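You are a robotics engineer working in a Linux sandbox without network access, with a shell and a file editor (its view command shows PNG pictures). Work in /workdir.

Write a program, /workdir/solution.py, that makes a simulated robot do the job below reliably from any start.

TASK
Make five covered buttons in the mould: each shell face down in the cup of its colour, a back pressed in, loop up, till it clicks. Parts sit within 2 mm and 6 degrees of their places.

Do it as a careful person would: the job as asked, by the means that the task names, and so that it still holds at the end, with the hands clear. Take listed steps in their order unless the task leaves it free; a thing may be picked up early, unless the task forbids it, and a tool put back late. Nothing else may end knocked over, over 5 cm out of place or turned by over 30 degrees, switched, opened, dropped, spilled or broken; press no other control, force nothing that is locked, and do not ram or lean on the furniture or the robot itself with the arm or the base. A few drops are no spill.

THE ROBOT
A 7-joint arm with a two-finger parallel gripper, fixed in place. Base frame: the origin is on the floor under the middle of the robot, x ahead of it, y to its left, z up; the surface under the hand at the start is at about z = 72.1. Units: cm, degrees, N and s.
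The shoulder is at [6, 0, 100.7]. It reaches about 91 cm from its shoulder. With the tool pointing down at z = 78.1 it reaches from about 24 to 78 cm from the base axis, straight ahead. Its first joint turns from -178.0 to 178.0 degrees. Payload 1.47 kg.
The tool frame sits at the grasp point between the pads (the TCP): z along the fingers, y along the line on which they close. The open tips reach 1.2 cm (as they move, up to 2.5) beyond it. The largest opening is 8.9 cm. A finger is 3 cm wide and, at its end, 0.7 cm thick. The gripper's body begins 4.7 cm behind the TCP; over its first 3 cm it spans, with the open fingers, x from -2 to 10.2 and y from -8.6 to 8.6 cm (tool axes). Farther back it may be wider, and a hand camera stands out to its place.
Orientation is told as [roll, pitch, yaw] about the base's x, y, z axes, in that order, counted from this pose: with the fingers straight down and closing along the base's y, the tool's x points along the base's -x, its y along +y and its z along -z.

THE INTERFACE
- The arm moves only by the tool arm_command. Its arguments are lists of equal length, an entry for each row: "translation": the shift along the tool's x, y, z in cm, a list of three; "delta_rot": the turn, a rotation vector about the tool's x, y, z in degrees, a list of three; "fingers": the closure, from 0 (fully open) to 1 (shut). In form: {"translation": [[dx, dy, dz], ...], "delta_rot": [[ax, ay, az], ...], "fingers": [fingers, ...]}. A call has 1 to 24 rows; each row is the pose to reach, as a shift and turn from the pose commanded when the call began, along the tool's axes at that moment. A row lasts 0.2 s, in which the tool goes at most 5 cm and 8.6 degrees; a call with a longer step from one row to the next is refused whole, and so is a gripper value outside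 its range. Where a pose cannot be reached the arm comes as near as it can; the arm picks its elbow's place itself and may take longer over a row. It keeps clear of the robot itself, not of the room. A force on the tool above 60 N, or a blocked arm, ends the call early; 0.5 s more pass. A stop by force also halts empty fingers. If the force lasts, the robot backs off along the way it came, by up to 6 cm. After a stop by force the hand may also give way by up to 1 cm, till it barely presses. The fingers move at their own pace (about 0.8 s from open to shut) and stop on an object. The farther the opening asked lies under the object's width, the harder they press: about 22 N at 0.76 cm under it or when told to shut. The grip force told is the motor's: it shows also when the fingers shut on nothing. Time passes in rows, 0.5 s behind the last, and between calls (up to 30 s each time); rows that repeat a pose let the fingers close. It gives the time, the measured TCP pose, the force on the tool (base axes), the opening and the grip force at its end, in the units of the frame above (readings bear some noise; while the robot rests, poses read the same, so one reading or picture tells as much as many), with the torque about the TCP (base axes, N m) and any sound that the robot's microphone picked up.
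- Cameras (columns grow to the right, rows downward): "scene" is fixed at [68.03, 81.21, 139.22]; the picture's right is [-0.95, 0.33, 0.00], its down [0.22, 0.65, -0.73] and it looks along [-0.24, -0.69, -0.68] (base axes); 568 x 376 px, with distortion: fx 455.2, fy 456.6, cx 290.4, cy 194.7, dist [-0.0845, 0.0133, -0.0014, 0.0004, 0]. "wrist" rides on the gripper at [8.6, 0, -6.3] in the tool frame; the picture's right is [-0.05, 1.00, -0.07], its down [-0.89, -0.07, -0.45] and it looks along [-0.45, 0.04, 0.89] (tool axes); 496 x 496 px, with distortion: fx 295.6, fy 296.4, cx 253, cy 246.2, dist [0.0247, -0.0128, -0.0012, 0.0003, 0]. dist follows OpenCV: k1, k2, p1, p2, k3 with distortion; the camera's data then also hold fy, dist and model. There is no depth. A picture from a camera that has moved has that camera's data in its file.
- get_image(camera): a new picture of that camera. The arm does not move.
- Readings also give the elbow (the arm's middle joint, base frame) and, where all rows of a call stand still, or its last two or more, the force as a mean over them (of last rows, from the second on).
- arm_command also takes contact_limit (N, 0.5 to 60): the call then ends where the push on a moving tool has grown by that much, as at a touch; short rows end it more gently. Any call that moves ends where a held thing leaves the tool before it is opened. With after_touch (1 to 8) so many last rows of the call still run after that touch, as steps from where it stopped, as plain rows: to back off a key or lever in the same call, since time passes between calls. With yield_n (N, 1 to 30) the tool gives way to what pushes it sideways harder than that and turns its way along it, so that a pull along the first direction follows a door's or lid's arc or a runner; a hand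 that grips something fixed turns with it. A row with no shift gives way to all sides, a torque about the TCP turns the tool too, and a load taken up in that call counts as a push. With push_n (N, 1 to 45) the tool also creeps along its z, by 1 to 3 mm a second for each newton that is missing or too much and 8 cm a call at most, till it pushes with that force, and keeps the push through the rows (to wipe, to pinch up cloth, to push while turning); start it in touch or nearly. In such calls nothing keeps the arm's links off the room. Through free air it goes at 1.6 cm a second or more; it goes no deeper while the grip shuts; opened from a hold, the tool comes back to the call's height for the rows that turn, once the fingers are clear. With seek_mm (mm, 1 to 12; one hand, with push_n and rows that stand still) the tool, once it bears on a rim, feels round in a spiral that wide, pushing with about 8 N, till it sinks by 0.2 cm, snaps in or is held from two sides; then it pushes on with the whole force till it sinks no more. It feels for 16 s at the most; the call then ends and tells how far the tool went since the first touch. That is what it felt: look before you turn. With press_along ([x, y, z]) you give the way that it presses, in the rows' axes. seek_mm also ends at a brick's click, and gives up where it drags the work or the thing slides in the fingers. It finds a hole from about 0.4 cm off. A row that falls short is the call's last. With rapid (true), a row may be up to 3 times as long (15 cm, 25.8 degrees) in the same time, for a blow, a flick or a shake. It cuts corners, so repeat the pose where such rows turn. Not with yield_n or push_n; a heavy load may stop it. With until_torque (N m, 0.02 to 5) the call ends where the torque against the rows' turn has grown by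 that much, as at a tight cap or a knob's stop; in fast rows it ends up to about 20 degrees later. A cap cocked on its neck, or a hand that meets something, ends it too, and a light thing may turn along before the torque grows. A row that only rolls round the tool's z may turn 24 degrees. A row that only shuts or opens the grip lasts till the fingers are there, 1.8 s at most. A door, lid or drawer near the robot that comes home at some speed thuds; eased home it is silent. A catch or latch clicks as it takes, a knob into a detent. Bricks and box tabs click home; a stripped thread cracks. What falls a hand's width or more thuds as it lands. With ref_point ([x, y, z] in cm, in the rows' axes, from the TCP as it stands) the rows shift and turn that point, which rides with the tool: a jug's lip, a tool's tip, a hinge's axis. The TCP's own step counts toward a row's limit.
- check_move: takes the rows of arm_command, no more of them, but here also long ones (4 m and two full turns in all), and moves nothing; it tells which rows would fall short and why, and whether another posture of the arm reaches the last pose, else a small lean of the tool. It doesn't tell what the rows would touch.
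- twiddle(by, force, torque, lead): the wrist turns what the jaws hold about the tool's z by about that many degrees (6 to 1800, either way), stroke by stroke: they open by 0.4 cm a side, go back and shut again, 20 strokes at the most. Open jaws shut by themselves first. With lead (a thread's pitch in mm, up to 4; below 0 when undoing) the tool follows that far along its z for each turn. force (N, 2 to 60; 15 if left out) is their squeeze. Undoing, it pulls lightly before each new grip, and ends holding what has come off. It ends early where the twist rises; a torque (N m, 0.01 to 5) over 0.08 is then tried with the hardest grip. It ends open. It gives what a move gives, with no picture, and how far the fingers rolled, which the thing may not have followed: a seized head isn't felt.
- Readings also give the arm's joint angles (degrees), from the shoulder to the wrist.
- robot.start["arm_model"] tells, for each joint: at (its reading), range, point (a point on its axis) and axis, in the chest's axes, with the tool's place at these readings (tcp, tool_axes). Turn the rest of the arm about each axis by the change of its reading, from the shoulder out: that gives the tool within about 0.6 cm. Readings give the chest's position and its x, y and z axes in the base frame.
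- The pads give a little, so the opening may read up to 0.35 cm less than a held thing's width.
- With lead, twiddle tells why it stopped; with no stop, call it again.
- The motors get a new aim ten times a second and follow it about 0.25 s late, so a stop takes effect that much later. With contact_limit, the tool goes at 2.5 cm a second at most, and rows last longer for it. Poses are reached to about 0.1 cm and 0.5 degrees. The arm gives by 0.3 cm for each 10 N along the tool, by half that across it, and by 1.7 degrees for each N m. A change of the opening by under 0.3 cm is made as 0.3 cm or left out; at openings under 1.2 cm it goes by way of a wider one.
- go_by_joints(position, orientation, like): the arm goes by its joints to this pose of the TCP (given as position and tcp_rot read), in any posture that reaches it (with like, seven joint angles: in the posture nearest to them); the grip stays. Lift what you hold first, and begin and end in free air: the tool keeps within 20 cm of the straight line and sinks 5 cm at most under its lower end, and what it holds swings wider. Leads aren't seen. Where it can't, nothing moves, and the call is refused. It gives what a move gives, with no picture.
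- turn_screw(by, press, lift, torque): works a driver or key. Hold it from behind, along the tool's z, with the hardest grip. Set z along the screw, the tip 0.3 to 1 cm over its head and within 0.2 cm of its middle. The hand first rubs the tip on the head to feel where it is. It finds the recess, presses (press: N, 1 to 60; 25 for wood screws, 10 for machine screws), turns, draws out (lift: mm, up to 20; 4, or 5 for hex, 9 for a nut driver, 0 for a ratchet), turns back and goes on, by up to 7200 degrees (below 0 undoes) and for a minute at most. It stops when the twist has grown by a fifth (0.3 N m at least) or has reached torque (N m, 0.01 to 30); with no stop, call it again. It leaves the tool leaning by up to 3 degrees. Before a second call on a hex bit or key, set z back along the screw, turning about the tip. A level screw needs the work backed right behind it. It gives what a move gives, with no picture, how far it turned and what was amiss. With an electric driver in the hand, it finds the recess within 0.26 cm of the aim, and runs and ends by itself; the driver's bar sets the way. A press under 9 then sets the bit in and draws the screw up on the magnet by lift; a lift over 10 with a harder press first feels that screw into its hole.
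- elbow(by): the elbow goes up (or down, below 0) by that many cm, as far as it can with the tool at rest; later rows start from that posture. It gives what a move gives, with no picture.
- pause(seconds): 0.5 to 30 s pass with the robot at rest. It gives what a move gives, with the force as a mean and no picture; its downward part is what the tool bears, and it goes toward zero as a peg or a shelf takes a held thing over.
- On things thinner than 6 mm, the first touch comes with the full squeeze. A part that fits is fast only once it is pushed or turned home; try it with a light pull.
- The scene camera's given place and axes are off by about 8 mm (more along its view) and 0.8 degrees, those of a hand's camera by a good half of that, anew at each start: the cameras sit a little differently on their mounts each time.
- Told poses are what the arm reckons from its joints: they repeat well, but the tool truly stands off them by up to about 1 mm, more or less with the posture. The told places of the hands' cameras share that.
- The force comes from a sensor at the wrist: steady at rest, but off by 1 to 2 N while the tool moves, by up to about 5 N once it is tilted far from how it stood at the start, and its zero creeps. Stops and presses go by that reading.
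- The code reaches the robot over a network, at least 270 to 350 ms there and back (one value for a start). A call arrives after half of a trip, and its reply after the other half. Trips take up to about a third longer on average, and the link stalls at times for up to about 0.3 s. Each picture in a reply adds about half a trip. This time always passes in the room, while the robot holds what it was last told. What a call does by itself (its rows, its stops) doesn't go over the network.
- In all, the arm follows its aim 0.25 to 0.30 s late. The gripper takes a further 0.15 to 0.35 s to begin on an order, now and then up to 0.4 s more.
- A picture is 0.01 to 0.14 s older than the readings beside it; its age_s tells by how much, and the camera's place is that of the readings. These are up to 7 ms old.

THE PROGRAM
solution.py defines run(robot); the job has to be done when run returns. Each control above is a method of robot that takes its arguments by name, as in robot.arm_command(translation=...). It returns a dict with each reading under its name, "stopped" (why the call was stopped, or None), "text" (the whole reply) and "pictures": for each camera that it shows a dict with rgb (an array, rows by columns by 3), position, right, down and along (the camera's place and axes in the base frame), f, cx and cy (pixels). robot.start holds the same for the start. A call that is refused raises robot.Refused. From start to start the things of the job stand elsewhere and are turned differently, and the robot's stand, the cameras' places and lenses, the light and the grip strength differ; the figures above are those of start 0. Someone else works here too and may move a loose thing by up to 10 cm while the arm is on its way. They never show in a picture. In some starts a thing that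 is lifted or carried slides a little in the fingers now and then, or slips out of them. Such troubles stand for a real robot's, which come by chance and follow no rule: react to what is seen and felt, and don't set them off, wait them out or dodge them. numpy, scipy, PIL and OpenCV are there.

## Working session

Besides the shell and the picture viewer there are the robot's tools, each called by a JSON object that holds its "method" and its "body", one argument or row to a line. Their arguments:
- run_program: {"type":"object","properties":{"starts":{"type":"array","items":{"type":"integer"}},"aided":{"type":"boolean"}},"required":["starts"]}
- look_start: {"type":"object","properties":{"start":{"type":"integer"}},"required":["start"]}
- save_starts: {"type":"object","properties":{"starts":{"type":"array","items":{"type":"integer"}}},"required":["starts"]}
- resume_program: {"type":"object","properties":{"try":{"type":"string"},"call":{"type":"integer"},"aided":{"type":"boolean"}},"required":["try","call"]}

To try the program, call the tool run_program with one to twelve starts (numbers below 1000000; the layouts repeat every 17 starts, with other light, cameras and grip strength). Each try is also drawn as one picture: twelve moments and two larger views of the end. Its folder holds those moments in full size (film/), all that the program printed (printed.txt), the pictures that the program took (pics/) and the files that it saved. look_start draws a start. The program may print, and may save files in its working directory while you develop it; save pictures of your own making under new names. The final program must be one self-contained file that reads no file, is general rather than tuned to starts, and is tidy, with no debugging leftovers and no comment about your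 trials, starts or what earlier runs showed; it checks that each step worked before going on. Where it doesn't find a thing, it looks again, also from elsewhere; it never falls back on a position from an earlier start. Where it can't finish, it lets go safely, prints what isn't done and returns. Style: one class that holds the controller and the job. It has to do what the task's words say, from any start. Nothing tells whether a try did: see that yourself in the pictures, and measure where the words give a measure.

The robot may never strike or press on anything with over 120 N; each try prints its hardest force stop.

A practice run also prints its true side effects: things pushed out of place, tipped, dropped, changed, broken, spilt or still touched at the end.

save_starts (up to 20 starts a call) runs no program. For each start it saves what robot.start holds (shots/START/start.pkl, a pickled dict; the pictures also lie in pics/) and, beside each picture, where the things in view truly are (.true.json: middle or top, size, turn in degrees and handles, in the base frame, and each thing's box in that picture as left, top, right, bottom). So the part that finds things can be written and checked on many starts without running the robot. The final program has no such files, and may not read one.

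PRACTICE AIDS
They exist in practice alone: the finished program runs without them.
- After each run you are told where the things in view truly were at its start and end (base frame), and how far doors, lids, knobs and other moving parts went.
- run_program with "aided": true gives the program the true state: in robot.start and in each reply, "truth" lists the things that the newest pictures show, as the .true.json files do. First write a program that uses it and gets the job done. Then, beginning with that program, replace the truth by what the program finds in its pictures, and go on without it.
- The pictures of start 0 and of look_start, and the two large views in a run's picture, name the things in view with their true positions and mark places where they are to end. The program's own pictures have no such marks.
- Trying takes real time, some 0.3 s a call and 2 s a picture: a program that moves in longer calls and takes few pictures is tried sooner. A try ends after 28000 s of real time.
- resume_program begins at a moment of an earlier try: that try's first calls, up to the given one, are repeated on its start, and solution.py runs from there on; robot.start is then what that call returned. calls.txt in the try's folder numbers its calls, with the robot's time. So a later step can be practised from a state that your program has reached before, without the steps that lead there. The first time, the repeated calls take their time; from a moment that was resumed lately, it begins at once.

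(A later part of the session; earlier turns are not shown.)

```bash
cd /workdir && grep -n -i "click" solution.py; grep -n "open(\|pickle\|truth\|np.load\|imread\|imwrite\|print(" solution.py; sed -n '/def press/,/^    def [a-z_]*(self.*:$/p' solution.py | head -80; tail -90 solution.py
```

```text
672:        self.seated, self.clicked = set(), set()
739:        posts += [(cups[cup], LOOP_HALF[0], SEAT["back"] + LOOP_TOP) for cup in self.clicked]
1284:        taken = np.array([self.shoulder[:2], *cups[list(self.seated if part.kind == "shell" else self.clicked)],
1416:        """Push ever harder, keeping the push straight and the hand level, till a click is heard; then ease off."""
1417:        def clicked():
1418:            return any(sound in str(self.reading.get("heard")) for sound in ("snap", "click"))
1423:        while not clicked() and push[2] < 24 and count < 9:
1429:            if not clicked() and push[2] >= 24 and not (force > 35 and self.reading["stopped"]):
1432:        done = clicked()
1435:        if not done and not clicked():
1436:            raise RuntimeError("the back did not click")
1442:        self.clicked.add(cup)
1490:        while waiting := [cup for cup in range(len(CUP_SIZES)) if cup not in self.clicked and failures[cup] < 12]:
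1503:        for cup in sorted(self.clicked):
1505:                print(f"The {self.colours[cup]} button clicked, but its back doesn't show in place.")
1515:            if colour not in [self.colours[cup] for cup in self.clicked]:
1473:            print(f"Trouble: {trouble}")
1505:                print(f"The {self.colours[cup]} button clicked, but its back doesn't show in place.")
1516:                print(f"Not done: the {colour} button.")
    def press(self):
        """Push ever harder, keeping the push straight and the hand level, till a click is heard; then ease off."""
        def clicked():
            return any(sound in str(self.reading.get("heard")) for sound in ("snap", "click"))

        start, idle = self.pose, self.force()
        step = 0.35 * (-0.5 * heading(self.bearing(start)) - UP)  # the arm gives outward as it is pushed up
        push, brace, count = np.zeros(3), np.zeros(3), 0
        while not clicked() and push[2] < 24 and count < 9:
            self.send([self.pose + [*step + (0.015 * push * [1, 1, 0]).clip(-0.15, 0.15), 0, 0]] * 3, brace)
            push, count = self.force() - idle, count + 1
            brace = np.degrees(np.cross(tool_axes(self.reading["tcp_rot"])[:, 2], self.aim_axes[:, 2]))
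        shares = np.array([0.3, 0.6, 0.85, 1, 1, 1, 1, 0.7, 0.35, 0, 0])[:, None]
        for force in (35, 42, 50):  # these ease within the call, or the arm would count as blocked
            if not clicked() and push[2] >= 24 and not (force > 35 and self.reading["stopped"]):
                more = shares * (force / push[2] - 1)
                self.send(self.pose + more * (count - 0.3) * [*step, 0, 0], (1 + more) * brace)
        done = clicked()
        rows = self.sweep(self.pose, np.append(self.tip(), start[3:]), 0.5)  # no higher, or the button would be lifted
        self.send(rows, np.linspace(brace * (not self.reading["stopped"]), 0, len(rows) + 1)[1:])
        if not done and not clicked():
            raise RuntimeError("the back did not click")

    def fit_back(self, cup):
                self.send(self.pose + more * (count - 0.3) * [*step, 0, 0], (1 + more) * brace)
        done = clicked()
        rows = self.sweep(self.pose, np.append(self.tip(), start[3:]), 0.5)  # no higher, or the button would be lifted
        self.send(rows, np.linspace(brace * (not self.reading["stopped"]), 0, len(rows) + 1)[1:])
        if not done and not clicked():
            raise RuntimeError("the back did not click")

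    def fit_back(self, cup):
        self.fetch("back", cup)
        self.lower_into(cup)
        self.press()
        self.clicked.add(cup)
        self.held = None
        self.let_go()

    def clear_cup(self, cup):
        """See whether a cup holds its shell, and take away a part that lies askew on it."""
        if self.check_cup(cup, "shell"):
            self.seated.add(cup)
            return
        for part in (self.part_for("back", cup), self.part_for("shell", cup)):
            if part.kind == "shell":
                self.seated.discard(cup)
            found = self.examine(part, part.foot)
            if found and found.trust > 0.5 and np.linalg.norm((found.foot - part.foot)[:2]) < 3:
                self.lost = part
                self.retrieve()
                return

    def come_up(self):
        """Rise from wherever the hand is, and put down what it still holds."""
        self.read_pose()
        self.move(self.drawn_back(self.pose, max(HOVER, self.pose[2] - self.table)))
        if self.held:
            self.set_down()

    def attempt(self, *stages):
        """Run stages till one fails; true if none did."""
        try:
            for stage in stages:
                stage()
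        except (RuntimeError, ValueError, self.robot.Refused) as trouble:
            print(f"Trouble: {trouble}")
            return False
        return True

    def advance(self, cup, failures):
        """Do the next step for a cup, after tidying up what earlier ones left."""
        if self.held or self.pose[2] < self.table + HOVER:
            self.come_up()
        if self.lost:
            self.retrieve()
        if failures and failures % 3 == 0:
            self.clear_cup(cup)
        (self.fit_back if cup in self.seated else self.seat_shell)(cup)

    def make_buttons(self):
        """Seat the shells, then fit the backs; a step that fails is tried again."""
        failures = np.zeros(len(CUP_SIZES), int)
        while waiting := [cup for cup in range(len(CUP_SIZES)) if cup not in self.clicked and failures[cup] < 12]:
            cup = min(waiting, key=lambda cup: (failures[cup] // 4, cup in self.seated))
            failures[cup] += not self.attempt(lambda: self.advance(cup, failures[cup]))

    def abandon(self):
        """Lower the held part right where it is, and let it go."""
        self.read_pose()
        self.send(self.sweep(self.pose, self.drawn_back(self.pose, 0.0), 2.5), contact_limit=4.0)
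        self.let_go()

    def inspect(self):
        """Look the buttons over, and end with the hand well above the mould."""
        view = self.regain_mould()
        for cup in sorted(self.clicked):
            if not self.in_cup(view, cup, "back") and not self.check_cup(cup, "back"):
                print(f"The {self.colours[cup]} button clicked, but its back doesn't show in place.")
        self.look_at_mould(self.pose[3], 16)

    def work(self):
        if any(self.attempt(self.prepare) for _ in range(3)):
            self.make_buttons()
            if not self.attempt(self.come_up) and self.held:
                self.attempt(self.abandon)
            self.attempt(self.inspect)
        for colour in PAINT:
            if colour not in [self.colours[cup] for cup in self.clicked]:
                print(f"Not done: the {colour} button.")


def run(robot):
    ButtonMaker(robot).work()
```

View /workdir/mine/s.png

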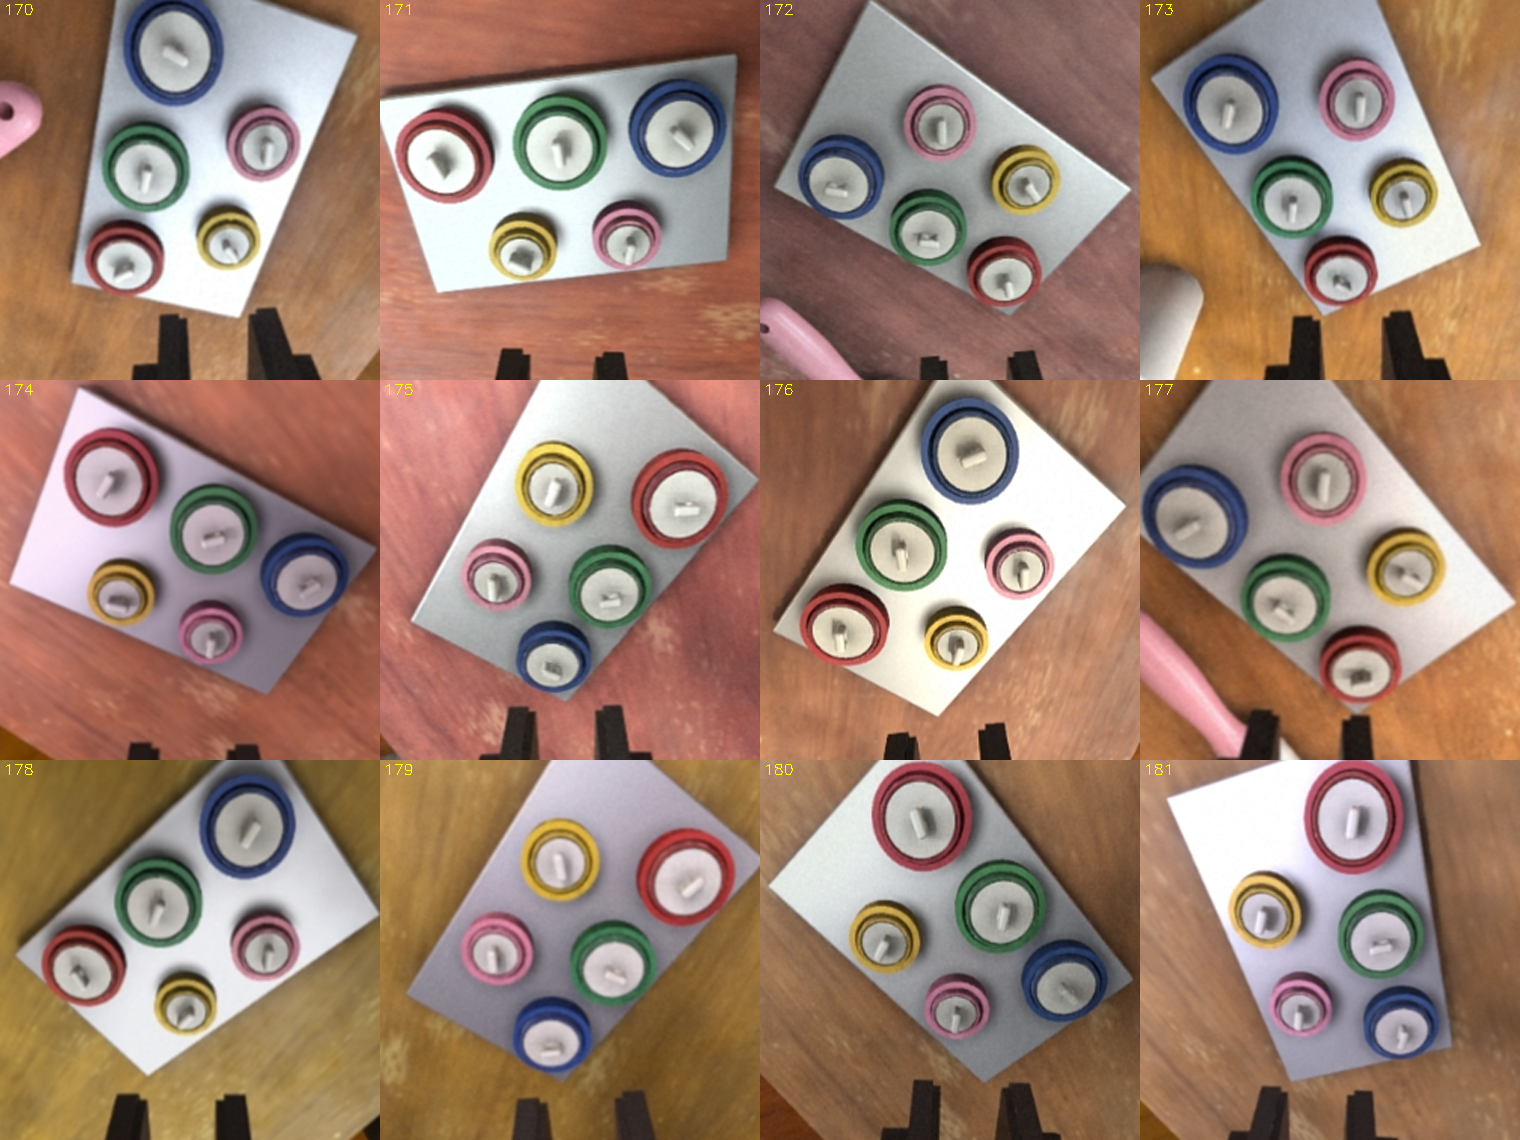

